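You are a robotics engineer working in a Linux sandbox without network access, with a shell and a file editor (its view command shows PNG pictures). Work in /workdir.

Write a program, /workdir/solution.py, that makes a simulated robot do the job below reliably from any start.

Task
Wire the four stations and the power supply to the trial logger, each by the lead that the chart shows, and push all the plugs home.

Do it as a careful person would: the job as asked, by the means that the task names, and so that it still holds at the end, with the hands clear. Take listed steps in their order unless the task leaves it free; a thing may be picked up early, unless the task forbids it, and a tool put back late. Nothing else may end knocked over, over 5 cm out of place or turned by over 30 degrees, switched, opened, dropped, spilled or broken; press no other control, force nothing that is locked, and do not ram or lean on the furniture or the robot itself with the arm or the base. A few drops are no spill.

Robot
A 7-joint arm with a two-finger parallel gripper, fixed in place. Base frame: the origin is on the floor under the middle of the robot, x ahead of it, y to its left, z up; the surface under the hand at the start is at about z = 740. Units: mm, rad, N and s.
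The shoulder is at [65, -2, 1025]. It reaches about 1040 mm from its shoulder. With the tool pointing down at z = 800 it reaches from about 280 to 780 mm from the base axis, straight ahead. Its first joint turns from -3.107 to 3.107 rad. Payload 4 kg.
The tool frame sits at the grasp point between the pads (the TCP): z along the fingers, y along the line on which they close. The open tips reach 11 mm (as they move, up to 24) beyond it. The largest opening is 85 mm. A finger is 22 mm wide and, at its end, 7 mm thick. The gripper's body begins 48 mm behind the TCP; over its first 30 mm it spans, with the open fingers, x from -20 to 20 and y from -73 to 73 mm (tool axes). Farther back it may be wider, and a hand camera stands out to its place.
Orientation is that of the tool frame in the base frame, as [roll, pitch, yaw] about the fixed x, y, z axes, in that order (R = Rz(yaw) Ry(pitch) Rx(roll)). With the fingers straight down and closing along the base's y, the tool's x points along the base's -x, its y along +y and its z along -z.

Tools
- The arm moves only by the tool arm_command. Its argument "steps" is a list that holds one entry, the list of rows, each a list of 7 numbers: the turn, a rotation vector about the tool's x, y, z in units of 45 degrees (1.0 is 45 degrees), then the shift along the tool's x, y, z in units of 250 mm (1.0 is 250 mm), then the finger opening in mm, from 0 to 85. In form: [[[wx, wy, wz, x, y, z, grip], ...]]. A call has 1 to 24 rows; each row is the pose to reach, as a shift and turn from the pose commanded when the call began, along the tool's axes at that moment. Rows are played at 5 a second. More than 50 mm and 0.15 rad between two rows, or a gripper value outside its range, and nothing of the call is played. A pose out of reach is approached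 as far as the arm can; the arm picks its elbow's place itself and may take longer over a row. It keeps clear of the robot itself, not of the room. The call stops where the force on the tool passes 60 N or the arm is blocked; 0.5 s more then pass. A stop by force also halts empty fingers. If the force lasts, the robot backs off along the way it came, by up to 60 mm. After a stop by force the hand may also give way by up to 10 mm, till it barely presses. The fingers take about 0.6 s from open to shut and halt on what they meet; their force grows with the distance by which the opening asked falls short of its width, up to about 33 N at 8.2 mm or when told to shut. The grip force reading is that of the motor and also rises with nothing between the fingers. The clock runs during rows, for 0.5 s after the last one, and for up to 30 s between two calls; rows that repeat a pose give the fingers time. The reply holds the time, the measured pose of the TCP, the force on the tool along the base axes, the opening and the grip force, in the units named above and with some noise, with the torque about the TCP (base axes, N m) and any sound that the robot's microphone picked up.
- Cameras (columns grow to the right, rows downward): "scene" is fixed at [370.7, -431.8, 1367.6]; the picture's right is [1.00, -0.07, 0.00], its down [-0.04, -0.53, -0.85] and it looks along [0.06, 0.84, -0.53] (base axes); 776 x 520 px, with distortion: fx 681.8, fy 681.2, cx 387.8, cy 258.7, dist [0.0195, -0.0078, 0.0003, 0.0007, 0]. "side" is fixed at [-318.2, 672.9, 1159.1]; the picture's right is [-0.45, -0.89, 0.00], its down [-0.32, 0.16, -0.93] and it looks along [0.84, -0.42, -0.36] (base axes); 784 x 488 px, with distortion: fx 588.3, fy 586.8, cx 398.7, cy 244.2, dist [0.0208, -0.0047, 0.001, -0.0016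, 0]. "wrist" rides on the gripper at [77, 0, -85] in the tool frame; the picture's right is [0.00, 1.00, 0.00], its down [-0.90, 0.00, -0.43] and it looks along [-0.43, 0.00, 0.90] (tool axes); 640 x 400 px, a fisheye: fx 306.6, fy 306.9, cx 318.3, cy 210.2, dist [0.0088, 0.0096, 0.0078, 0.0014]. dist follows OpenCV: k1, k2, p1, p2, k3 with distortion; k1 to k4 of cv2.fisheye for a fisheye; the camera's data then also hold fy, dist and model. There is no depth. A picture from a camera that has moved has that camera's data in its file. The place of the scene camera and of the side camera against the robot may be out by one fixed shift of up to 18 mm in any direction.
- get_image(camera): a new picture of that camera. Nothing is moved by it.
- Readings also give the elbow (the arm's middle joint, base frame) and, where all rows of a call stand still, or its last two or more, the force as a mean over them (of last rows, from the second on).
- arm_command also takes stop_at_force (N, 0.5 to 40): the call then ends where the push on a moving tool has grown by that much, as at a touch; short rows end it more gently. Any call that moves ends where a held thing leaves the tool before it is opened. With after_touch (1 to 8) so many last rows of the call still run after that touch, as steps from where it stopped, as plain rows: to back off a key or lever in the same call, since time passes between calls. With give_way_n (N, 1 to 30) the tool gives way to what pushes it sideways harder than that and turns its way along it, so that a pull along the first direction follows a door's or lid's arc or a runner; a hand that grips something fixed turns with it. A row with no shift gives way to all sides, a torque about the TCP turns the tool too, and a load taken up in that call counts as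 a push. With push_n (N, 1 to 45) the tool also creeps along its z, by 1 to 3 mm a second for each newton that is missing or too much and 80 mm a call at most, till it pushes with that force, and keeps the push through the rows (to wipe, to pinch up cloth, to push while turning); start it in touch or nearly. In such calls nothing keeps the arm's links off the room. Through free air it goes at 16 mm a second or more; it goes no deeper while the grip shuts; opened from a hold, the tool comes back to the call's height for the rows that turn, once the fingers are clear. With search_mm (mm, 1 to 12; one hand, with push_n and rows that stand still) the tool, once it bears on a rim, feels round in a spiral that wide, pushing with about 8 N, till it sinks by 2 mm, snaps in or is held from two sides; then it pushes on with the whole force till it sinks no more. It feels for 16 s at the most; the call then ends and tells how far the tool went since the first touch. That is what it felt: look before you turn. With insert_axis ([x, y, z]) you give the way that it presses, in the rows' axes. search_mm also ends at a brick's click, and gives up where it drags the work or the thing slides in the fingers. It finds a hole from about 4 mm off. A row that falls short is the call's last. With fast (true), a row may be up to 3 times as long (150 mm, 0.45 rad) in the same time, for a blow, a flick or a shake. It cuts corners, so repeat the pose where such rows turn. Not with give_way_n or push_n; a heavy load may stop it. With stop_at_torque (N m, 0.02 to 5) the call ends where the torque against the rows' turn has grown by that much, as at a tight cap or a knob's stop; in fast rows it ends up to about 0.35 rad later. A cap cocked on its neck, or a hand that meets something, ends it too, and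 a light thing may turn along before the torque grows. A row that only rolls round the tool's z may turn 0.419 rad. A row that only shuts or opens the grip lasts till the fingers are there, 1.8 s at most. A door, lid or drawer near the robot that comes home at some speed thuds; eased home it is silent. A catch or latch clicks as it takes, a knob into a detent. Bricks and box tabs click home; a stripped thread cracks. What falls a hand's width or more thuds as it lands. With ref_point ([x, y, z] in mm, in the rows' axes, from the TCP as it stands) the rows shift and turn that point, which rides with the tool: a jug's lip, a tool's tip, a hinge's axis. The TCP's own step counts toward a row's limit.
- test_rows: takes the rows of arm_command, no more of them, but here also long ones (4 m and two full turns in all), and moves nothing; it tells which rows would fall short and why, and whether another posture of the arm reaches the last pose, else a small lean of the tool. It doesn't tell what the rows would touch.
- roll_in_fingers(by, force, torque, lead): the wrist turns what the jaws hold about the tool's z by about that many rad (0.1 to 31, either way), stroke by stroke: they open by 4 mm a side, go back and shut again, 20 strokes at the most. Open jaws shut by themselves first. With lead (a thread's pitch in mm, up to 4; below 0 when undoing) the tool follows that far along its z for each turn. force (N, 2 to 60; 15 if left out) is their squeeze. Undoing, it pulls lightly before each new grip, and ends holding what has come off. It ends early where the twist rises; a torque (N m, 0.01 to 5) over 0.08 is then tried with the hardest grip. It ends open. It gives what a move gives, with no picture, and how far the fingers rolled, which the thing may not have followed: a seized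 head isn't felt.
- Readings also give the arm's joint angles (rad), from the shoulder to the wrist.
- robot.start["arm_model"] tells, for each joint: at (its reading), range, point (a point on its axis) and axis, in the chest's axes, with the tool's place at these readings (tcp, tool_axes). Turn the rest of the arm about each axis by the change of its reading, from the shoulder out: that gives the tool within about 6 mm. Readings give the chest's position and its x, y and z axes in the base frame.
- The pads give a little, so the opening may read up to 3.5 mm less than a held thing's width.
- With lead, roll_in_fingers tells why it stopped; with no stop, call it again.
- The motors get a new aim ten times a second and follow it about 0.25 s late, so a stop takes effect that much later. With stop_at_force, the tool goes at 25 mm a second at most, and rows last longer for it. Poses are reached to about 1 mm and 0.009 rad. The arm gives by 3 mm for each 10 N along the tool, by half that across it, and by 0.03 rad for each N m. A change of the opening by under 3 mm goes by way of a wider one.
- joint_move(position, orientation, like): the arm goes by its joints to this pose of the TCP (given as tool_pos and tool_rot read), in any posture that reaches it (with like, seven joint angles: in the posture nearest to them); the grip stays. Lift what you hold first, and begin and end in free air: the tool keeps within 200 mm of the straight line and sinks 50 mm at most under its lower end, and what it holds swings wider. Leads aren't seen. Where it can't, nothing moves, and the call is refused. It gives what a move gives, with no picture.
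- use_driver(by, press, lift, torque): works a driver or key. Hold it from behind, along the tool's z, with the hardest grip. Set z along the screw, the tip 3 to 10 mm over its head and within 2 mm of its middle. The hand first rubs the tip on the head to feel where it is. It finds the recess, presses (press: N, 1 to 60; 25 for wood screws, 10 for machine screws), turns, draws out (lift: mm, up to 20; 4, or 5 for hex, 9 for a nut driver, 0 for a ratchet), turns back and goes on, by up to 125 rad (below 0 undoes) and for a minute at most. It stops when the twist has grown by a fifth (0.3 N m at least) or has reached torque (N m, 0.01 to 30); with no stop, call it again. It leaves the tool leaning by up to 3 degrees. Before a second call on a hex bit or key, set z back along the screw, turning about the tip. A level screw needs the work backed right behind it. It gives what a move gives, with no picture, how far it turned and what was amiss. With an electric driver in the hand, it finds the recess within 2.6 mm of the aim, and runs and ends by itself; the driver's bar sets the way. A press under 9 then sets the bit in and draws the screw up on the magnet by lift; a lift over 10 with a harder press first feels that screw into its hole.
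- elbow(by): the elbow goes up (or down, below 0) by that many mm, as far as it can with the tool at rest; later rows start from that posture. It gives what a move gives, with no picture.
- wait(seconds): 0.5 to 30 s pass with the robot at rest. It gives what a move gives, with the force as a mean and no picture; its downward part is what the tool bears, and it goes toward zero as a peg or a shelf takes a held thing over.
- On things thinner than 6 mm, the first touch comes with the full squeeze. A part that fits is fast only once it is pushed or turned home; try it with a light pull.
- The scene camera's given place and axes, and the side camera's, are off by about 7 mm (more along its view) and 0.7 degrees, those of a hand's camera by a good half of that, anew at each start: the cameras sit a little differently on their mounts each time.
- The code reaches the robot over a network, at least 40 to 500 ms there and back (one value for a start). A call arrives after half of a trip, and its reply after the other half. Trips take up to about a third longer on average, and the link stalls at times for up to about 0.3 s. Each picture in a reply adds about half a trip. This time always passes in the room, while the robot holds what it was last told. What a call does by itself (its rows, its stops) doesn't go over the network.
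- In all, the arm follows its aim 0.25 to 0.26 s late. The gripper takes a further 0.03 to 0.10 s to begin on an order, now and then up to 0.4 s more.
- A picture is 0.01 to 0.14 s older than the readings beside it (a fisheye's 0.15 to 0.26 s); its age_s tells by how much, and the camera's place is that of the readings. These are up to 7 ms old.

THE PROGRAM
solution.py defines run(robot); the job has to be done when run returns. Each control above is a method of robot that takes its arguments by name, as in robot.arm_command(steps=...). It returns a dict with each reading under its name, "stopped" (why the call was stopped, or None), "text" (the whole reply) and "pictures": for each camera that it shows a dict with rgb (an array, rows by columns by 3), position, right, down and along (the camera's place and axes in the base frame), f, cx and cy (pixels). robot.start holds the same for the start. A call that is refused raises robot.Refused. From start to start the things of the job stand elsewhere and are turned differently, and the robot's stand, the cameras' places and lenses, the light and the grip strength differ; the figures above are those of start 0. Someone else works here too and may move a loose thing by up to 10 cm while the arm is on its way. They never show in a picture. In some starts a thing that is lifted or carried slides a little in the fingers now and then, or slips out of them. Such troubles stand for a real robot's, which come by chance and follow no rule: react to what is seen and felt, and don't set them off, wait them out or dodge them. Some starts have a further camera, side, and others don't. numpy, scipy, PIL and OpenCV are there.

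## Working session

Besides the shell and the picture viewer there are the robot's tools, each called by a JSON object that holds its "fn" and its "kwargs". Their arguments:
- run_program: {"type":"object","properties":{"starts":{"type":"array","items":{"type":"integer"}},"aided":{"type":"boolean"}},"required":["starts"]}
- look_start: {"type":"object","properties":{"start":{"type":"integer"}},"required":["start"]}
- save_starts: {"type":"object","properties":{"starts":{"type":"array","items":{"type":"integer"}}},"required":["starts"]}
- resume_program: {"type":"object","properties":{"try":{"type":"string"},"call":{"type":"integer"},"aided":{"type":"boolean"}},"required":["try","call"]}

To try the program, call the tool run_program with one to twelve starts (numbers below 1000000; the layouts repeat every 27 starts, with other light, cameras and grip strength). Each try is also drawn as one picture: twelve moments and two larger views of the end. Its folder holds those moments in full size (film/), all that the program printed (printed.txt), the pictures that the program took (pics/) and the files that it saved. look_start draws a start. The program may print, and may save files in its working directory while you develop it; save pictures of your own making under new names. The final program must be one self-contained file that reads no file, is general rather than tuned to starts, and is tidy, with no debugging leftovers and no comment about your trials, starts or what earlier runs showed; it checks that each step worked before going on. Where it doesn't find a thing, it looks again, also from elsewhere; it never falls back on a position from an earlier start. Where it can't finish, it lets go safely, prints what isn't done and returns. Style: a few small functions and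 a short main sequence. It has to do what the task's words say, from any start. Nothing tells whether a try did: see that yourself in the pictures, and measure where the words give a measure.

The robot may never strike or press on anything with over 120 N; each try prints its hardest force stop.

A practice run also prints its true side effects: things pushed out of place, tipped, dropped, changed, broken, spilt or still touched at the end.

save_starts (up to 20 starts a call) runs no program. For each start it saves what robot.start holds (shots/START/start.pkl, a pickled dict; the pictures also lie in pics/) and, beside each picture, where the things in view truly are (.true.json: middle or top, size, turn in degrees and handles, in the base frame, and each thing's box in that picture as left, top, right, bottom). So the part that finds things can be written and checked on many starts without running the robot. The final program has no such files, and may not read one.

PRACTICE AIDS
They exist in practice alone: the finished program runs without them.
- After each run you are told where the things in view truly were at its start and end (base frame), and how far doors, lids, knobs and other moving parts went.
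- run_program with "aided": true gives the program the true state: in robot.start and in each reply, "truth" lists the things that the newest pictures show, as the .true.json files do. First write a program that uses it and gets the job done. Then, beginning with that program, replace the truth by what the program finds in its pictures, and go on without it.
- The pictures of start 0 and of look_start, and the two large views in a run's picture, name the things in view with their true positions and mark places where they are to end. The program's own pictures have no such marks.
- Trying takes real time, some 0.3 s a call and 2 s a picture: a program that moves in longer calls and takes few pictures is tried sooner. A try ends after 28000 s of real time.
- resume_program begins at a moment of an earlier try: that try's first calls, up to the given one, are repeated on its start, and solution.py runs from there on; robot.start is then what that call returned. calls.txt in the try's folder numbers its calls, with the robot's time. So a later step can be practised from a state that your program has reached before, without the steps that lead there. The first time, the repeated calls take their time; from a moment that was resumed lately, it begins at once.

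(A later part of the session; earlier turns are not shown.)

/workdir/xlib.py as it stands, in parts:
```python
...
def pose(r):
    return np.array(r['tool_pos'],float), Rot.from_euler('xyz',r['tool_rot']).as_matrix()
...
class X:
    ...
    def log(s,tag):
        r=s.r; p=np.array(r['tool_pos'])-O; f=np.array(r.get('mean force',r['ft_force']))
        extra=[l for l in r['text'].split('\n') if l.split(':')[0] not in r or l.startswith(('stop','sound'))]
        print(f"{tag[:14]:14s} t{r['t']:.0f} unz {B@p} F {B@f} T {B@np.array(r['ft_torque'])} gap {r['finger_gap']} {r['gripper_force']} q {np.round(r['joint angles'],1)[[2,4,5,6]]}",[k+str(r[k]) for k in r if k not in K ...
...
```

View /workdir/view/a.png

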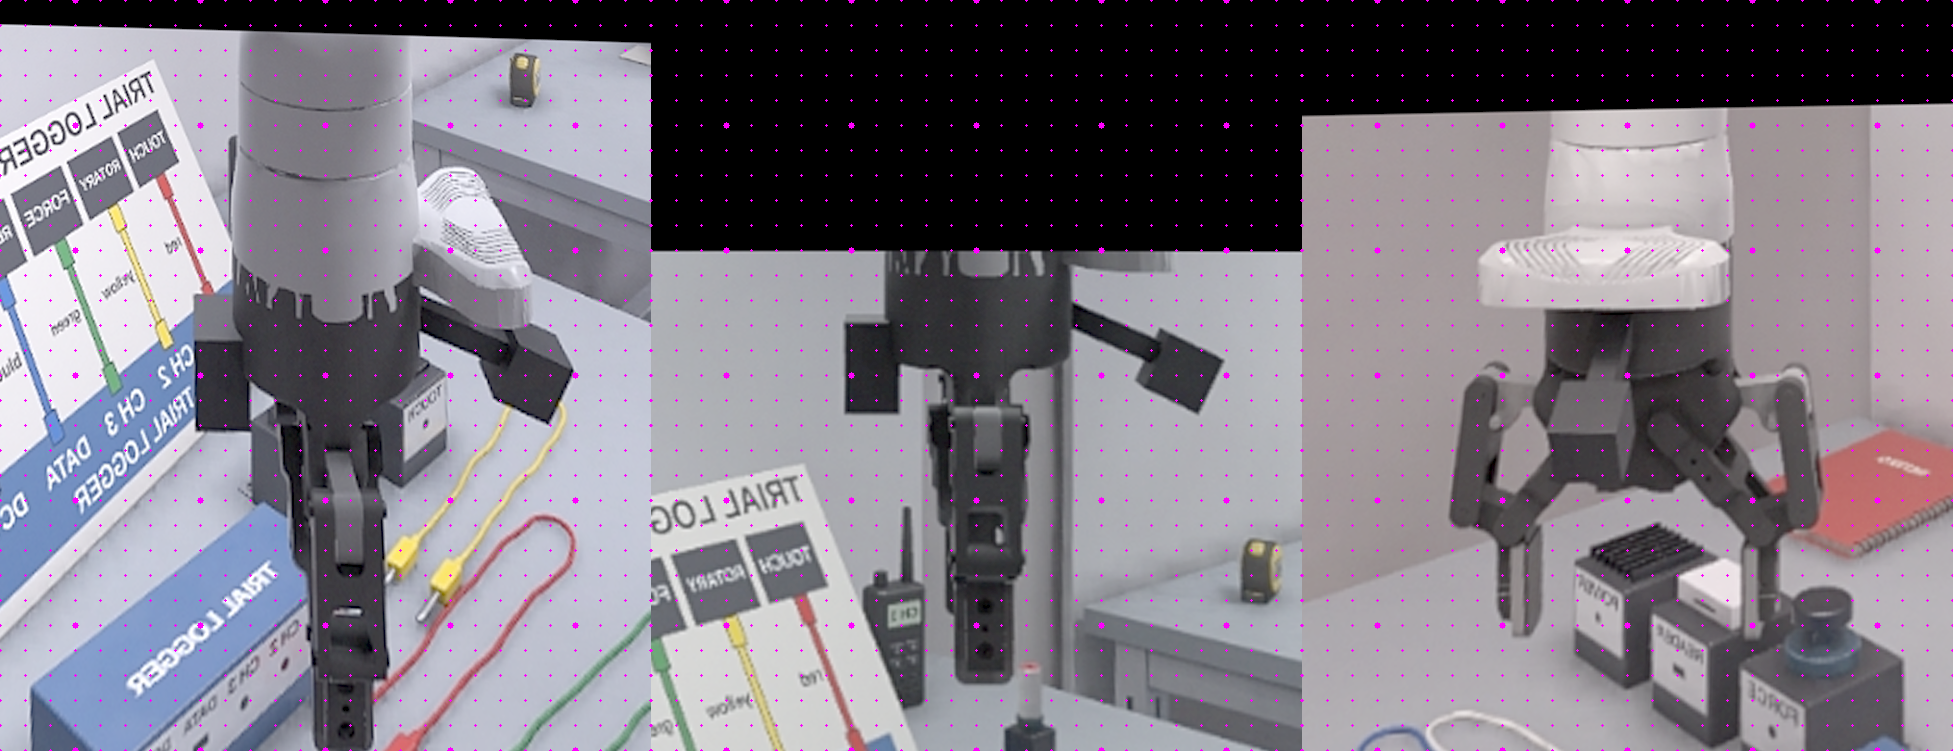

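```bash
cd /workdir; mkdir -p src; cat > src/a_base.py <<'E'
"""Wire the four stations and the power supply to the trial logger.

The hand camera finds the logger, is calibrated on its sockets and then finds the stations.
Each plug is located in two pictures, picked up, carried to its socket and felt home.
Lengths are in mm and angles in degrees. Once the logger is found, places are in the bench
frame: x along the logger's face to the right, y into that face, z up from the table.
"""
import itertools
import time
from collections import namedtuple

import cv2
import numpy as np
from scipy.optimize import least_squares, minimize
from scipy.spatial.transform import Rotation

Kind = namedtuple("Kind", "width height pin round")
JACK, USB, BARREL = Kind(14, 14, 30, True), Kind(17, 12, 9, False), Kind(14, 14, 10, True)
# The chart's columns from left to right: lead, its plugs, station, logger socket.
CHART = [("red", JACK, "TOUCH", "CH 1"), ("yellow", JACK, "ROTARY", "CH 2"),
         ("green", JACK, "FORCE", "CH 3"), ("blue", USB, "READER", "DATA"),
         ("white", BARREL, "POWER", "DC IN")]
HUES = {"red": 0, "yellow": 50, "green": 128, "blue": 219}
BODY = 30                   # length of a plug's body
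SOCKET_Z, SOCKET_PITCH = 40, 40
LOGGER = (215, 78, 69)      # width, depth, height
TIP = 23.8                  # the nearly shut fingers end this far beyond the TCP
UPPER_ARM, FOREARM, HAND = 421, 314, 310
REACH = 718                 # shoulder to wrist, with the elbow still a little bent
SAFE_Z = 205                # TCP height at which the fingers pass over every station
INWARD = 90                 # heading of a plug that points into a socket
X, Y, Z = np.eye(3)


class Trouble(Exception):
    """A step did not work."""


# ---------------------------------------------------------------- geometry

def wrap(angle):
    return (angle + 180) % 360 - 180


def turned(heading, pitch=0, roll=0):
    """Axes of a thing whose x points along the heading, raised by pitch."""
    return Rotation.from_euler("ZXY", [heading, -roll, -pitch], degrees=True).as_matrix()


def hand_axes(angles):
    """Tool axes for (heading, tilt, roll): the camera trails, the fingers lean forward by tilt."""
    return turned(*angles) * [-1, 1, -1]


def corners(low, high):
    return np.array(list(itertools.product(*zip(low, high))), float)


# ---------------------------------------------------------------- camera

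class Shot:
    """A picture of the hand camera, placed in the working frame."""

    def __init__(self, data, origin, frame):
        self.data, self.rgb = data, data["rgb"]
        self.given_pos = (np.asarray(data["position"]) - origin) @ frame
        self.given_axes = np.array([data["right"], data["down"], data["along"]]) @ frame
        self.remount(np.zeros(6))

    def remount(self, mount):
        """Correct the camera's given place by a shift and a turn in its own axes."""
        self.pos = self.given_pos + mount[:3] @ self.given_axes
        self.axes = Rotation.from_rotvec(mount[3:], degrees=True).as_matrix().T @ self.given_axes
        return self

    def project(self, points):
        x, y, z = np.moveaxis((points - self.pos) @ self.axes.T, -1, 0)
        r, d = np.hypot(x, y) + 1e-9, self.data
        theta = np.arctan2(r, z)
        scale = theta * np.polyval([*d["dist"][::-1], 1], theta ** 2) / r
        return np.stack([d["f"] * x * scale + d["cx"], d["fy"] * y * scale + d["cy"]], -1)

    def flatten(self, corner, across, down, size):
        """The picture as it falls on a plane, and the picture's pixel behind each of its own."""
        col, row = np.meshgrid(np.arange(size[0]), np.arange(size[1]))
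        pixels = self.project(corner + col[..., None] * across + row[..., None] * down)
        pixels = pixels.astype(np.float32)
        return cv2.remap(self.rgb.astype(np.float32), pixels, None, cv2.INTER_LINEAR), pixels

    def cast(self, points, z):
        """Where points appear on the level plane at height z."""
        rays = points - self.pos
        return self.pos + rays * ((z - self.pos[2]) / np.minimum(rays[..., 2:], -1))


# ---------------------------------------------------------------- arm

class Arm:
    """Motion and readings in the working frame. The elbow is kept out to the right."""

    def __init__(self, robot):
        self.robot, self.reading = robot, robot.start
        self.origin, self.frame = 740 * Z, np.eye(3)
        self.base_shoulder = np.add(robot.start["chest position"], robot.start["arm_model"]["point"][1])
        self.mount, self.grip, self.heard = np.zeros(6), 85.0, ""

    def reframe(self, origin, heading):
        """Move the working frame to origin, with its y along heading."""
        self.origin = self.origin + self.frame @ origin
        self.frame = self.frame @ turned(heading - INWARD)

    @property
    def pos(self):
        return (np.array(self.reading["tool_pos"]) - self.origin) @ self.frame

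    @property
    def axes(self):
        return self.frame.T @ Rotation.from_euler("xyz", self.reading["tool_rot"]).as_matrix()

    @property
    def angles(self):
        heading, roll, tilt = Rotation.from_matrix(self.axes * [-1, 1, -1]).as_euler("ZXY", degrees=True)
        return np.array([heading, -tilt, -roll])

    @property
    def gap(self):
        return self.reading["finger_gap"]

    @property
    def flipped(self):
        return self.reading["joint angles"][5] < 0

    def posture(self, pos, angles, flipped):
        """Joint angles, roughly, for this tool pose with the elbow level; None if out of reach."""
        axes = self.frame @ hand_axes(angles)
        span = self.origin + self.frame @ pos - HAND * axes[:, 2] - self.base_shoulder
        length = np.linalg.norm(span)
        if not 300 < length < REACH:
            return None
        along = (length ** 2 + UPPER_ARM ** 2 - FOREARM ** 2) / (2 * length)
        right = np.cross(span, Z) / np.hypot(*span[:2])
        upper = span * along / length + right * np.sqrt(UPPER_ARM ** 2 - along ** 2)
        fore = (span - upper) / FOREARM
        x, y, z = fore @ axes
        side = -1 if flipped else 1
        return np.array([np.arctan2(upper[1], upper[0]), 1.5, -1.6, np.arccos(fore @ upper / UPPER_ARM),
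                         1.6 * side, np.arccos(z) * side, np.arctan2(y * side, x * side)])

    def reaches(self, pos, angles, flipped):
        joints = self.posture(pos, angles, flipped)
        return joints is not None and abs(joints[5]) < 2.0 and abs(joints[6]) < 2.9

    def repose(self, pos, angles, flipped):
        """Go by the joints to a pose in free air, with the wrist the given way round."""
        orientation = Rotation.from_matrix(self.frame @ hand_axes(angles)).as_euler("xyz")
        self.reading = self.robot.joint_move(position=(self.origin + self.frame @ pos).tolist(),
                                             orientation=orientation.tolist(),
                                             like=self.posture(pos, angles, flipped).tolist())

    def play(self, poses, **options):
        """One call through these (place, axes); True unless it was stopped."""
        pos, axes = self.pos, self.axes
        rows = [[*Rotation.from_matrix(axes.T @ a).as_rotvec(degrees=True) / 45,
                 *(p - pos) @ axes / 250, self.grip] for p, a in poses]
        self.reading = self.robot.arm_command(steps=[np.array(rows).tolist()], **options)
        self.heard += str(self.reading.get("heard", ""))
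        return not self.reading["stopped"]

    def unwound(self, pos, angles):
        """The angles, with the heading reached by the turn that the last joint has room for."""
        turn = wrap(angles[0] - self.angles[0])
        joints = self.posture(pos, angles, self.flipped)
        if joints is not None:
            needed = np.degrees(joints[6] - self.reading["joint angles"][6])
            turn += 360 * round((needed - turn) / 360)
        return np.array([self.angles[0] + turn, *angles[1:]])

    def move(self, pos, angles=None, step=40, **options):
        """Go in a straight line, step mm a row at most; True unless it was stopped."""
        pos0, angles0 = self.pos, self.angles
        turn = np.zeros(3) if angles is None else self.unwound(pos, angles) - angles0
        count = int(max(np.linalg.norm(pos - pos0) / step, np.linalg.norm(turn) / 7.5)) + 1
        for shares in np.array_split(np.arange(1, count + 1) / count, count // 22 + 1):
            poses = [(pos0 + s * (pos - pos0), hand_axes(angles0 + s * turn)) for s in shares]
            if not self.play(poses, **options):
                return False
        return True

    def settle(self, pos, angles):
        """Take out what a longer move has left of its error."""
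        for _ in range(2):
            if np.linalg.norm(self.pos - pos) > 0.8 or np.abs(wrap(self.angles - angles)).max() > 0.4:
                self.move(pos, angles)

    def travel(self, pos, angles):
        """Take the empty hand up, over the boxes and down to a pose."""
        height = max(pos[2], SAFE_Z)
        if self.pos[2] < SAFE_Z - 10:
            self.move(np.r_[self.pos[:2], SAFE_Z])
        clear = self.move(np.r_[pos[:2], height], angles)
        if not (clear and (height == pos[2] or self.move(pos))):
            raise Trouble("the hand was stopped on its way")

    def set_grip(self, opening):
        self.grip = float(opening)
        self.play([(self.pos, self.axes)] * 3)

    def shoot(self):
        time.sleep(0.7)     # the picture is older than the readings, so the arm must have settled
        picture = self.robot.get_image(camera="wrist")["pictures"]["wrist"]
        return Shot(picture, self.origin, self.frame).remount(self.mount)


E
cat > src/b_survey.py <<'E'
# ---------------------------------------------------------------- logger, stations and sockets

def spot_logger(shot):
    """(score, middle of the front's foot, inward heading) of the best logger-sized blue patch."""
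    corner, step = np.array([0, -500, LOGGER[2]]), 4
    flat, _ = shot.flatten(corner, step * X, step * Y, (250, 350))
    blueness = np.log((flat[..., 2] + 4) / (flat[..., 0] + 4))
    blue = np.float32(blueness - np.median(blueness[flat.max(2) > 0]) > 0.35)
    grid = np.dstack(np.meshgrid(*[np.arange(-36, 37) * step] * 2))
    found = []
    for heading in range(-90, 90, 3):
        depth, width = np.moveaxis(np.abs(grid @ turned(heading)[:2, :2]), -1, 0)
        beyond = np.maximum(depth - LOGGER[1] / 2, width - LOGGER[0] / 2)
        top, rim = beyond < 0, (beyond >= 0) & (beyond < 18)
        _, score, _, at = cv2.minMaxLoc(cv2.filter2D(blue, -1, top / top.sum() - rim / rim.sum()))
        middle = np.r_[corner[:2] + step * np.array(at), 0]
        heading += 180 * (turned(heading)[:, 0] @ middle < 0)
        found.append((score, middle - turned(heading)[:, 0] * LOGGER[1] / 2, heading))
    return max(found, key=lambda f: f[0])


def find_logger(arm):
    """Put the working frame roughly at the logger, looking round for it if need be."""
    shot = Shot(arm.robot.start["pictures"]["wrist"], arm.origin, arm.frame)
    found = [spot_logger(shot)]
    for azimuth in (35, 10, 60, -15):
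        if max(f[0] for f in found) > 0.72:
            break
        arm.move(turned(azimuth) @ [440, 0, 380])
        found.append(spot_logger(arm.shoot()))
    score, origin, heading = max(found, key=lambda f: f[0])
    if score < 0.55:
        raise Trouble("the logger was not found")
    arm.reframe(origin, heading)


def find_holes(shot, left, right, depth):
    """Socket openings on the upright plane y = depth as (place, is a slot), from left to right."""
    corner, step = np.array([left, depth, SOCKET_Z + 30]), 0.5
    flat, _ = shot.flatten(corner, step * X, -step * Z, (int((right - left) / step), 120))
    grey = cv2.GaussianBlur(flat.mean(2), (0, 0), 1)
    ring = cv2.ellipse(np.zeros((31, 47), np.uint8), (23, 15), (22, 14), 0, 0, 360, 1)
    panel, hole = cv2.erode(grey, ring), cv2.dilate(grey, np.ones((5, 5)))
    contrast = (panel - hole) / (panel + 20)
    holes = []
    while contrast.max() > 0.15:
        row, col = np.unravel_index(contrast.argmax(), contrast.shape)
        contrast[:, max(col - 40, 0):col + 40] = 0
        dark = np.uint8(grey < (panel[row, col] + hole[row, col]) / 2)
        _, labels, stats, centres = cv2.connectedComponentsWithStats(dark)
        (width, height, area), centre = stats[labels[row, col], 2:] * step, centres[labels[row, col]]
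        if 4.5 < width < 18 and 4 < height < 11 and area * step > 0.6 * width * height:
            holes.append((corner + step * (centre[0] * X - centre[1] * Z), width > 11))
    return sorted(holes, key=lambda h: h[0][0])


def face(arm, place, angles, distance):
    """Take a picture with the fingers pointing at a place from this far off."""
    if not arm.move(place - hand_axes(angles) @ [10, 0, distance], angles):
        raise Trouble("the hand was stopped on its way")
    return arm.shoot()


def calibrate(arm):
    """Fit the camera's mount and the logger's place to its sockets, seen from many sides."""
    row = np.outer(np.arange(-2, 3) * SOCKET_PITCH, X)
    slots = [not kind.round for _, kind, _, _ in CHART]
    seen = []
    views = [(0, 38, 0), (32, 22, 0), (10, 18, -25), (0, 3, 0), (-10, 18, 25), (-32, 22, 0),
             (20, 32, 12), (-20, 32, -12), (18, 10, 10), (-18, 10, -10)]
    for turn, tilt, roll in views:
        shot = face(arm, SOCKET_Z * Z, (INWARD + turn, tilt, roll), 95)
        holes = find_holes(shot, -125, 125, 0)
        if [slot for _, slot in holes] == slots:
            seen.append((shot, shot.project(np.array([place for place, _ in holes]))))
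        if len(seen) == 6:
            break
    if len(seen) < 4:
        raise Trouble("the logger's sockets were not found")

    def misses(guess):
        sockets = row @ turned(guess[9]).T + guess[6:9] + SOCKET_Z * Z
        errors = [shot.remount(guess[:6]).project(sockets) - pixels for shot, pixels in seen]
        return np.r_[np.ravel(errors), guess[:6] * [.03, .03, .02, .4, .4, .4]]

    fit = least_squares(misses, np.zeros(10), loss="soft_l1", f_scale=0.4)
    if np.median(np.abs(fit.fun)) > 0.8:
        raise Trouble("the views of the logger's sockets do not agree")
    arm.mount = fit.x[:6]
    arm.reframe(fit.x[6:9], INWARD + fit.x[9])
    return list(row + SOCKET_Z * Z)


def find_stations(arm):
    """The stations' sockets from left to right, looked for on both sides of the logger."""
    slots = [not kind.round for _, kind, _, _ in CHART]
    found = []
    for across in (300, -255, 380, 220, -190, -320):
        place = np.array([across, LOGGER[1] * 0.8, SOCKET_Z])
        arm.move(np.r_[arm.pos[0], -60, 160])
        shot = face(arm, place, (INWARD, 35, 15 * (across > 0)), 115)
        for hole, slot in find_holes(shot, across - 140, across + 140, place[1]):
            socket = shot.cast(hole, SOCKET_Z)
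            new = all(abs(socket[0] - other[0]) > 25 for other, _ in found)
            if new and abs(socket[0]) > LOGGER[0] / 2 + 25 and abs(hole[2] - SOCKET_Z) < 15:
                found.append((socket, slot))
        found.sort(key=lambda f: f[0][0])
        if [slot for _, slot in found] == slots:
            return [socket for socket, _ in found]
    raise Trouble("the stations' sockets were not found")


E
cat > t_logger.py <<'E'
exec(open('src/a_base.py').read()+open('src/b_survey.py').read())
import pickle,os
lg=pickle.load(open('lg.pkl','rb')); o=[]
for i in sorted(map(int,os.listdir('shots'))):
    s=pickle.load(open(f'shots/{i}/start.pkl','rb')); t=time.time()
    sc,p,h=spot_logger(Shot(s['pictures']['wrist'],740*Z,np.eye(3)))
    o.append(f'{i}:{sc:.2f}/{np.linalg.norm(p[:2]-lg[i%27][0]):.0f}/{h}')
print(' '.join(o),time.time()-t)
import glob
for f in ['a1','c0','c1','c2','c3','c4','c5']:
    sh=Shot(pickle.load(open(f'runs/004_start0/{f}.pkl','rb')),np.array([440,368,740.]),turned(-45))
    print(f,[(np.round(p,1).tolist(),bool(s)) for p,s in find_holes(sh,-125,125,0)])
E
python3 t_logger.py
```

```text
0:0.79/3/45 1:0.83/3/45 2:0.80/5/45 3:0.74/5/45 4:0.88/3/45 5:0.82/3/45 6:0.76/8/45 7:0.71/5/45 8:0.82/3/45 9:0.84/4/45 10:0.77/5/45 11:0.78/6/45 12:0.83/6/45 13:0.64/37/45 14:0.83/3/45 15:0.75/2/45 16:0.85/1/45 17:0.84/2/45 18:0.83/4/45 19:0.87/5/45 20:0.68/21/45 21:0.75/5/45 22:0.84/5/45 23:0.87/3/45 24:0.83/4/45 25:0.73/6/45 26:0.74/2/45 100:0.72/8/45 101:0.65/57/48 102:0.75/14/45 103:0.43/98/99 104:0.82/12/45 105:0.87/12/45 106:0.70/4/45 107:0.54/16/42 108:0.78/13/45 109:0.82/14/45 110:0.77/17/45 111:0.84/4/45 112:0.73/11/45 113:0.81/19/45 114:0.76/16/45 115:0.81/11/45 116:0.80/8/45 117:0.70/8/45 118:0.85/6/45 119:0.64/4/45 120:0.87/6/45 121:0.78/23/45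 122:0.70/18/45 123:0.72/20/45 124:0.72/4/45 125:0.71/4/45 126:0.85/12/45 127:0.80/5/45 128:0.61/21/45 129:0.85/11/45 130:0.69/1/45 131:0.61/7/45 132:0.73/4/45 133:0.85/17/45 134:0.68/12/45 135:0.84/9/45 136:0.69/17/45 137:0.83/4/45 138:0.83/1/45 139:0.79/3/45 1.2381300926208496
a1 [([-79.6, 0.0, 42.5], False), ([-39.7, 0.0, 42.7], False), ([0.2, 0.0, 42.8], False), ([40.2, 0.0, 43.0], True), ([80.2, 0.0, 43.1], False), ([119.8, 0.0, 61.4], False)]
c0 [([-79.7, 0.0, 39.1], False), ([-39.6, 0.0, 39.4], False), ([0.5, 0.0, 39.5], False), ([40.6, 0.0, 39.7], True), ([80.6, 0.0, 39.8], False)]
c1 [([-39.4, 0.0, 47.0], False), ([0.1, 0.0, 47.1], False), ([39.6, 0.0, 47.2], True), ([70.9, 0.0, 65.2], True)]
c2 [([-73.0, 0.0, 44.3], False), ([-33.7, 0.0, 44.6], False), ([5.6, 0.0, 44.7], False), ([45.1, 0.0, 44.7], True), ([84.4, 0.0, 45.0], False)]
c3 [([-84.6, 0.0, 43.1], False), ([-44.7, 0.0, 43.1], False), ([-4.7, 0.0, 43.3], False), ([35.1, 0.0, 43.3], True), ([75.1, 0.0, 43.5], False)]
c4 [([-103.8, 0.0, 67.9], False), ([-41.3, 0.0, 43.2], False), ([-1.3, 0.0, 43.5], False), ([38.8, 0.0, 43.7], True), ([78.8, 0.0, 43.6], False), ([115.9, 0.0, 55.6], True)]
c5 [([-78.4, 0.0, 41.5], False), ([-38.4, 0.0, 41.7], False), ([1.5, 0.0, 41.9], False), ([41.5, 0.0, 42.0], True)]
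```

```bash
cd /workdir; ls; ls src runs; cat src/a_base.py
```

```text
ba0.pkl
ba0.py
ba1.py
geo.py
kin.py
lg.pkl
lg.py
mont.py
o1.py
o2.py
pics
pk.py
runs
shots
solution.py
src
st.py
start0
t_logger.py
view
xlib.py
runs:
003_start0
004_start0
005_start0

src:
a_base.py
b_survey.py
"""Wire the four stations and the power supply to the trial logger.

The hand camera finds the logger, is calibrated on its sockets and then finds the stations.
Each plug is located in two pictures, picked up, carried to its socket and felt home.
Lengths are in mm and angles in degrees. Once the logger is found, places are in the bench
frame: x along the logger's face to the right, y into that face, z up from the table.
"""
import itertools
import time
from collections import namedtuple

import cv2
import numpy as np
from scipy.optimize import least_squares, minimize
from scipy.spatial.transform import Rotation

Kind = namedtuple("Kind", "width height pin round")
JACK, USB, BARREL = Kind(14, 14, 30, True), Kind(17, 12, 9, False), Kind(14, 14, 10, True)
# The chart's columns from left to right: lead, its plugs, station, logger socket.
CHART = [("red", JACK, "TOUCH", "CH 1"), ("yellow", JACK, "ROTARY", "CH 2"),
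         ("green", JACK, "FORCE", "CH 3"), ("blue", USB, "READER", "DATA"),
         ("white", BARREL, "POWER", "DC IN")]
HUES = {"red": 0, "yellow": 50, "green": 128, "blue": 219}
BODY = 30                   # length of a plug's body
SOCKET_Z, SOCKET_PITCH = 40, 40
LOGGER = (215, 78, 69)      # width, depth, height
TIP = 23.8                  # the nearly shut fingers end this far beyond the TCP
UPPER_ARM, FOREARM, HAND = 421, 314, 310
REACH = 718                 # shoulder to wrist, with the elbow still a little bent
SAFE_Z = 205                # TCP height at which the fingers pass over every station
INWARD = 90                 # heading of a plug that points into a socket
X, Y, Z = np.eye(3)


class Trouble(Exception):
    """A step did not work."""


# ---------------------------------------------------------------- geometry

def wrap(angle):
    return (angle + 180) % 360 - 180


def turned(heading, pitch=0, roll=0):
    """Axes of a thing whose x points along the heading, raised by pitch."""
    return Rotation.from_euler("ZXY", [heading, -roll, -pitch], degrees=True).as_matrix()


def hand_axes(angles):
    """Tool axes for (heading, tilt, roll): the camera trails, the fingers lean forward by tilt."""
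    return turned(*angles) * [-1, 1, -1]


def corners(low, high):
    return np.array(list(itertools.product(*zip(low, high))), float)


# ---------------------------------------------------------------- camera

class Shot:
    """A picture of the hand camera, placed in the working frame."""

    def __init__(self, data, origin, frame):
        self.data, self.rgb = data, data["rgb"]
        self.given_pos = (np.asarray(data["position"]) - origin) @ frame
        self.given_axes = np.array([data["right"], data["down"], data["along"]]) @ frame
        self.remount(np.zeros(6))

    def remount(self, mount):
        """Correct the camera's given place by a shift and a turn in its own axes."""
        self.pos = self.given_pos + mount[:3] @ self.given_axes
        self.axes = Rotation.from_rotvec(mount[3:], degrees=True).as_matrix().T @ self.given_axes
        return self

    def project(self, points):
        x, y, z = np.moveaxis((points - self.pos) @ self.axes.T, -1, 0)
        r, d = np.hypot(x, y) + 1e-9, self.data
        theta = np.arctan2(r, z)
        scale = theta * np.polyval([*d["dist"][::-1], 1], theta ** 2) / r
        return np.stack([d["f"] * x * scale + d["cx"], d["fy"] * y * scale + d["cy"]], -1)

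    def flatten(self, corner, across, down, size):
        """The picture as it falls on a plane, and the picture's pixel behind each of its own."""
        col, row = np.meshgrid(np.arange(size[0]), np.arange(size[1]))
        pixels = self.project(corner + col[..., None] * across + row[..., None] * down)
        pixels = pixels.astype(np.float32)
        return cv2.remap(self.rgb.astype(np.float32), pixels, None, cv2.INTER_LINEAR), pixels

    def cast(self, points, z):
        """Where points appear on the level plane at height z."""
        rays = points - self.pos
        return self.pos + rays * ((z - self.pos[2]) / np.minimum(rays[..., 2:], -1))


# ---------------------------------------------------------------- arm

class Arm:
    """Motion and readings in the working frame. The elbow is kept out to the right."""

    def __init__(self, robot):
        self.robot, self.reading = robot, robot.start
        self.origin, self.frame = 740 * Z, np.eye(3)
        self.base_shoulder = np.add(robot.start["chest position"], robot.start["arm_model"]["point"][1])
        self.mount, self.grip, self.heard = np.zeros(6), 85.0, ""

    def reframe(self, origin, heading):
        """Move the working frame to origin, with its y along heading."""
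        self.origin = self.origin + self.frame @ origin
        self.frame = self.frame @ turned(heading - INWARD)

    @property
    def pos(self):
        return (np.array(self.reading["tool_pos"]) - self.origin) @ self.frame

    @property
    def axes(self):
        return self.frame.T @ Rotation.from_euler("xyz", self.reading["tool_rot"]).as_matrix()

    @property
    def angles(self):
        heading, roll, tilt = Rotation.from_matrix(self.axes * [-1, 1, -1]).as_euler("ZXY", degrees=True)
        return np.array([heading, -tilt, -roll])

    @property
    def gap(self):
        return self.reading["finger_gap"]

    @property
    def flipped(self):
        return self.reading["joint angles"][5] < 0

    def posture(self, pos, angles, flipped):
        """Joint angles, roughly, for this tool pose with the elbow level; None if out of reach."""
        axes = self.frame @ hand_axes(angles)
        span = self.origin + self.frame @ pos - HAND * axes[:, 2] - self.base_shoulder
        length = np.linalg.norm(span)
        if not 300 < length < REACH:
            return None
        along = (length ** 2 + UPPER_ARM ** 2 - FOREARM ** 2) / (2 * length)
        right = np.cross(span, Z) / np.hypot(*span[:2])
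        upper = span * along / length + right * np.sqrt(UPPER_ARM ** 2 - along ** 2)
        fore = (span - upper) / FOREARM
        x, y, z = fore @ axes
        side = -1 if flipped else 1
        return np.array([np.arctan2(upper[1], upper[0]), 1.5, -1.6, np.arccos(fore @ upper / UPPER_ARM),
                         1.6 * side, np.arccos(z) * side, np.arctan2(y * side, x * side)])

    def reaches(self, pos, angles, flipped):
        joints = self.posture(pos, angles, flipped)
        return joints is not None and abs(joints[5]) < 2.0 and abs(joints[6]) < 2.9

    def repose(self, pos, angles, flipped):
        """Go by the joints to a pose in free air, with the wrist the given way round."""
        orientation = Rotation.from_matrix(self.frame @ hand_axes(angles)).as_euler("xyz")
        self.reading = self.robot.joint_move(position=(self.origin + self.frame @ pos).tolist(),
                                             orientation=orientation.tolist(),
                                             like=self.posture(pos, angles, flipped).tolist())

    def play(self, poses, **options):
        """One call through these (place, axes); True unless it was stopped."""
        pos, axes = self.pos, self.axes
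        rows = [[*Rotation.from_matrix(axes.T @ a).as_rotvec(degrees=True) / 45,
                 *(p - pos) @ axes / 250, self.grip] for p, a in poses]
        self.reading = self.robot.arm_command(steps=[np.array(rows).tolist()], **options)
        self.heard += str(self.reading.get("heard", ""))
        return not self.reading["stopped"]

    def unwound(self, pos, angles):
        """The angles, with the heading reached by the turn that the last joint has room for."""
        turn = wrap(angles[0] - self.angles[0])
        joints = self.posture(pos, angles, self.flipped)
        if joints is not None:
            needed = np.degrees(joints[6] - self.reading["joint angles"][6])
            turn += 360 * round((needed - turn) / 360)
        return np.array([self.angles[0] + turn, *angles[1:]])

    def move(self, pos, angles=None, step=40, **options):
        """Go in a straight line, step mm a row at most; True unless it was stopped."""
        pos0, angles0 = self.pos, self.angles
        turn = np.zeros(3) if angles is None else self.unwound(pos, angles) - angles0
        count = int(max(np.linalg.norm(pos - pos0) / step, np.linalg.norm(turn) / 7.5)) + 1
        for shares in np.array_split(np.arange(1, count + 1) / count, count // 22 + 1):
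            poses = [(pos0 + s * (pos - pos0), hand_axes(angles0 + s * turn)) for s in shares]
            if not self.play(poses, **options):
                return False
        return True

    def settle(self, pos, angles):
        """Take out what a longer move has left of its error."""
        for _ in range(2):
            if np.linalg.norm(self.pos - pos) > 0.8 or np.abs(wrap(self.angles - angles)).max() > 0.4:
                self.move(pos, angles)

    def travel(self, pos, angles):
        """Take the empty hand up, over the boxes and down to a pose."""
        height = max(pos[2], SAFE_Z)
        if self.pos[2] < SAFE_Z - 10:
            self.move(np.r_[self.pos[:2], SAFE_Z])
        clear = self.move(np.r_[pos[:2], height], angles)
        if not (clear and (height == pos[2] or self.move(pos))):
            raise Trouble("the hand was stopped on its way")

    def set_grip(self, opening):
        self.grip = float(opening)
        self.play([(self.pos, self.axes)] * 3)

    def shoot(self):
        time.sleep(0.7)     # the picture is older than the readings, so the arm must have settled
        picture = self.robot.get_image(camera="wrist")["pictures"]["wrist"]
        return Shot(picture, self.origin, self.frame).remount(self.mount)
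```

```bash
cd /workdir; cat src/b_survey.py; cat t_logger.py; cat geo.py; cat pk.py; cat mont.py
```

```text
# ---------------------------------------------------------------- logger, stations and sockets

def spot_logger(shot):
    """(score, middle of the front's foot, inward heading) of the best logger-sized blue patch."""
    corner, step = np.array([0, -500, LOGGER[2]]), 4
    flat, _ = shot.flatten(corner, step * X, step * Y, (250, 350))
    blueness = np.log((flat[..., 2] + 4) / (flat[..., 0] + 4))
    blue = np.float32(blueness - np.median(blueness[flat.max(2) > 0]) > 0.35)
    grid = np.dstack(np.meshgrid(*[np.arange(-36, 37) * step] * 2))
    found = []
    for heading in range(-90, 90, 3):
        depth, width = np.moveaxis(np.abs(grid @ turned(heading)[:2, :2]), -1, 0)
        beyond = np.maximum(depth - LOGGER[1] / 2, width - LOGGER[0] / 2)
        top, rim = beyond < 0, (beyond >= 0) & (beyond < 18)
        _, score, _, at = cv2.minMaxLoc(cv2.filter2D(blue, -1, top / top.sum() - rim / rim.sum()))
        middle = np.r_[corner[:2] + step * np.array(at), 0]
        heading += 180 * (turned(heading)[:, 0] @ middle < 0)
        found.append((score, middle - turned(heading)[:, 0] * LOGGER[1] / 2, heading))
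    return max(found, key=lambda f: f[0])


def find_logger(arm):
    """Put the working frame roughly at the logger, looking round for it if need be."""
    shot = Shot(arm.robot.start["pictures"]["wrist"], arm.origin, arm.frame)
    found = [spot_logger(shot)]
    for azimuth in (35, 10, 60, -15):
        if max(f[0] for f in found) > 0.72:
            break
        arm.move(turned(azimuth) @ [440, 0, 380])
        found.append(spot_logger(arm.shoot()))
    score, origin, heading = max(found, key=lambda f: f[0])
    if score < 0.55:
        raise Trouble("the logger was not found")
    arm.reframe(origin, heading)


def find_holes(shot, left, right, depth):
    """Socket openings on the upright plane y = depth as (place, is a slot), from left to right."""
    corner, step = np.array([left, depth, SOCKET_Z + 30]), 0.5
    flat, _ = shot.flatten(corner, step * X, -step * Z, (int((right - left) / step), 120))
    grey = cv2.GaussianBlur(flat.mean(2), (0, 0), 1)
    ring = cv2.ellipse(np.zeros((31, 47), np.uint8), (23, 15), (22, 14), 0, 0, 360, 1)
    panel, hole = cv2.erode(grey, ring), cv2.dilate(grey, np.ones((5, 5)))
    contrast = (panel - hole) / (panel + 20)
    holes = []
    while contrast.max() > 0.15:
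        row, col = np.unravel_index(contrast.argmax(), contrast.shape)
        contrast[:, max(col - 40, 0):col + 40] = 0
        dark = np.uint8(grey < (panel[row, col] + hole[row, col]) / 2)
        _, labels, stats, centres = cv2.connectedComponentsWithStats(dark)
        (width, height, area), centre = stats[labels[row, col], 2:] * step, centres[labels[row, col]]
        if 4.5 < width < 18 and 4 < height < 11 and area * step > 0.6 * width * height:
            holes.append((corner + step * (centre[0] * X - centre[1] * Z), width > 11))
    return sorted(holes, key=lambda h: h[0][0])


def face(arm, place, angles, distance):
    """Take a picture with the fingers pointing at a place from this far off."""
    if not arm.move(place - hand_axes(angles) @ [10, 0, distance], angles):
        raise Trouble("the hand was stopped on its way")
    return arm.shoot()


def calibrate(arm):
    """Fit the camera's mount and the logger's place to its sockets, seen from many sides."""
    row = np.outer(np.arange(-2, 3) * SOCKET_PITCH, X)
    slots = [not kind.round for _, kind, _, _ in CHART]
    seen = []
    views = [(0, 38, 0), (32, 22, 0), (10, 18, -25), (0, 3, 0), (-10, 18, 25), (-32, 22, 0),
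             (20, 32, 12), (-20, 32, -12), (18, 10, 10), (-18, 10, -10)]
    for turn, tilt, roll in views:
        shot = face(arm, SOCKET_Z * Z, (INWARD + turn, tilt, roll), 95)
        holes = find_holes(shot, -125, 125, 0)
        if [slot for _, slot in holes] == slots:
            seen.append((shot, shot.project(np.array([place for place, _ in holes]))))
        if len(seen) == 6:
            break
    if len(seen) < 4:
        raise Trouble("the logger's sockets were not found")

    def misses(guess):
        sockets = row @ turned(guess[9]).T + guess[6:9] + SOCKET_Z * Z
        errors = [shot.remount(guess[:6]).project(sockets) - pixels for shot, pixels in seen]
        return np.r_[np.ravel(errors), guess[:6] * [.03, .03, .02, .4, .4, .4]]

    fit = least_squares(misses, np.zeros(10), loss="soft_l1", f_scale=0.4)
    if np.median(np.abs(fit.fun)) > 0.8:
        raise Trouble("the views of the logger's sockets do not agree")
    arm.mount = fit.x[:6]
    arm.reframe(fit.x[6:9], INWARD + fit.x[9])
    return list(row + SOCKET_Z * Z)


def find_stations(arm):
    """The stations' sockets from left to right, looked for on both sides of the logger."""
    slots = [not kind.round for _, kind, _, _ in CHART]
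    found = []
    for across in (300, -255, 380, 220, -190, -320):
        place = np.array([across, LOGGER[1] * 0.8, SOCKET_Z])
        arm.move(np.r_[arm.pos[0], -60, 160])
        shot = face(arm, place, (INWARD, 35, 15 * (across > 0)), 115)
        for hole, slot in find_holes(shot, across - 140, across + 140, place[1]):
            socket = shot.cast(hole, SOCKET_Z)
            new = all(abs(socket[0] - other[0]) > 25 for other, _ in found)
            if new and abs(socket[0]) > LOGGER[0] / 2 + 25 and abs(hole[2] - SOCKET_Z) < 15:
                found.append((socket, slot))
        found.sort(key=lambda f: f[0][0])
        if [slot for _, slot in found] == slots:
            return [socket for socket, _ in found]
    raise Trouble("the stations' sockets were not found")


exec(open('src/a_base.py').read()+open('src/b_survey.py').read())
import pickle,os
lg=pickle.load(open('lg.pkl','rb')); o=[]
for i in sorted(map(int,os.listdir('shots'))):
    s=pickle.load(open(f'shots/{i}/start.pkl','rb')); t=time.time()
    sc,p,h=spot_logger(Shot(s['pictures']['wrist'],740*Z,np.eye(3)))
    o.append(f'{i}:{sc:.2f}/{np.linalg.norm(p[:2]-lg[i%27][0]):.0f}/{h}')
print(' '.join(o),time.time()-t)
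import glob
for f in ['a1','c0','c1','c2','c3','c4','c5']:
    sh=Shot(pickle.load(open(f'runs/004_start0/{f}.pkl','rb')),np.array([440,368,740.]),turned(-45))
    print(f,[(np.round(p,1).tolist(),bool(s)) for p,s in find_holes(sh,-125,125,0)])
import numpy as np, cv2, json, pickle
def loadpic(png):
    d=json.load(open(png[:-4]+'.json'))
    d={k:(np.array(v,float) if isinstance(v,list) else v) for k,v in d.items()}
    d['rgb']=cv2.imread(png)[...,::-1].copy()
    return d
def KR(c):
    K=np.array([[c['f'],0,c['cx']],[0,c.get('fy',c['f']),c['cy']],[0,0,1.]])
    R=np.array([c['right'],c['down'],c['along']],float)
    return K,R
def rays(c,px):
    K,R=KR(c); px=np.asarray(px,float).reshape(-1,1,2)
    if c.get('model')=='fisheye': u=cv2.fisheye.undistortPoints(px,K,np.array(c['dist'],float))
    else: u=cv2.undistortPoints(px,K,np.array(c['dist'],float))
    u=u.reshape(-1,2); d=np.c_[u,np.ones(len(u))]@R
    return d/np.linalg.norm(d,axis=1,keepdims=True)
def onz(c,px,z):
    d=rays(c,px); p=np.array(c['position'])
    return p+d*((z-p[2])/d[:,2])[:,None]
def proj(c,P):
    K,R=KR(c); P=np.asarray(P,float); q=(P.reshape(-1,3)-c['position'])@R.T
    k=np.array(c['dist'],float)
    if c.get('model')=='fisheye':
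        r=np.hypot(q[:,0],q[:,1]); t=np.arctan2(r,q[:,2]); t2=t*t
        s=t*(1+t2*(k[0]+t2*(k[1]+t2*(k[2]+t2*k[3]))))/np.maximum(r,1e-9)
        x,y=q[:,0]*s,q[:,1]*s
    else:
        x,y=q[:,0]/q[:,2],q[:,1]/q[:,2]; r2=x*x+y*y; g=1+r2*(k[0]+r2*k[1])
        x,y=x*g+2*k[2]*x*y+k[3]*(r2+2*x*x),y*g+k[2]*(r2+2*y*y)+2*k[3]*x*y
    return np.c_[K[0,0]*x+K[0,2],K[1,1]*y+K[1,2]].reshape(P.shape[:-1]+(2,))
def tri(obs):
    A=np.zeros((3,3));b=np.zeros(3)
    for c,px in obs:
        d=rays(c,px)[0]; M=np.eye(3)-np.outer(d,d); A+=M; b+=M@c['position']
    return np.linalg.solve(A,b)
import sys,pickle,cv2,numpy as np
R=sys.argv[1]; cols=int(sys.argv[2]); s=float(sys.argv[3]); ims=[]
for k in sys.argv[4:]:
    im=pickle.load(open(f'{R}/{k}.pkl','rb'))['rgb'][...,::-1].copy(); im=cv2.resize(im,None,fx=s,fy=s,interpolation=cv2.INTER_CUBIC); cv2.putText(im,k,(3,14),0,.5,(0,255,255)); ims.append(im)
while len(ims)%cols: ims.append(ims[0]*0)
cv2.imwrite('view/a.png',np.vstack([np.hstack(ims[i:i+cols]) for i in range(0,len(ims),cols)]))
import sys,cv2,numpy as np
def mont(files,out,cols=2,w=776,h=520):
    ims=[]
    for f in files:
        im=cv2.imread(f)
        if im is None: im=np.zeros((h,w,3),np.uint8)
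        s=min(w/im.shape[1],h/im.shape[0]); im=cv2.resize(im,None,fx=s,fy=s,interpolation=cv2.INTER_CUBIC if s>1 else cv2.INTER_AREA)
        c=np.zeros((h,w,3),np.uint8); c[:im.shape[0],:im.shape[1]]=im[:h,:w]
        cv2.putText(c,f[-32:],(3,14),0,0.45,(0,255,255),1)
        ims.append(c)
    while len(ims)%cols: ims.append(np.zeros_like(ims[0]))
    cv2.imwrite(out,np.vstack([np.hstack(ims[i:i+cols]) for i in range(0,len(ims),cols)]))
if __name__=='__main__':
    mont(sys.argv[5:],sys.argv[1],int(sys.argv[2]),int(sys.argv[3]),int(sys.argv[4]))
```

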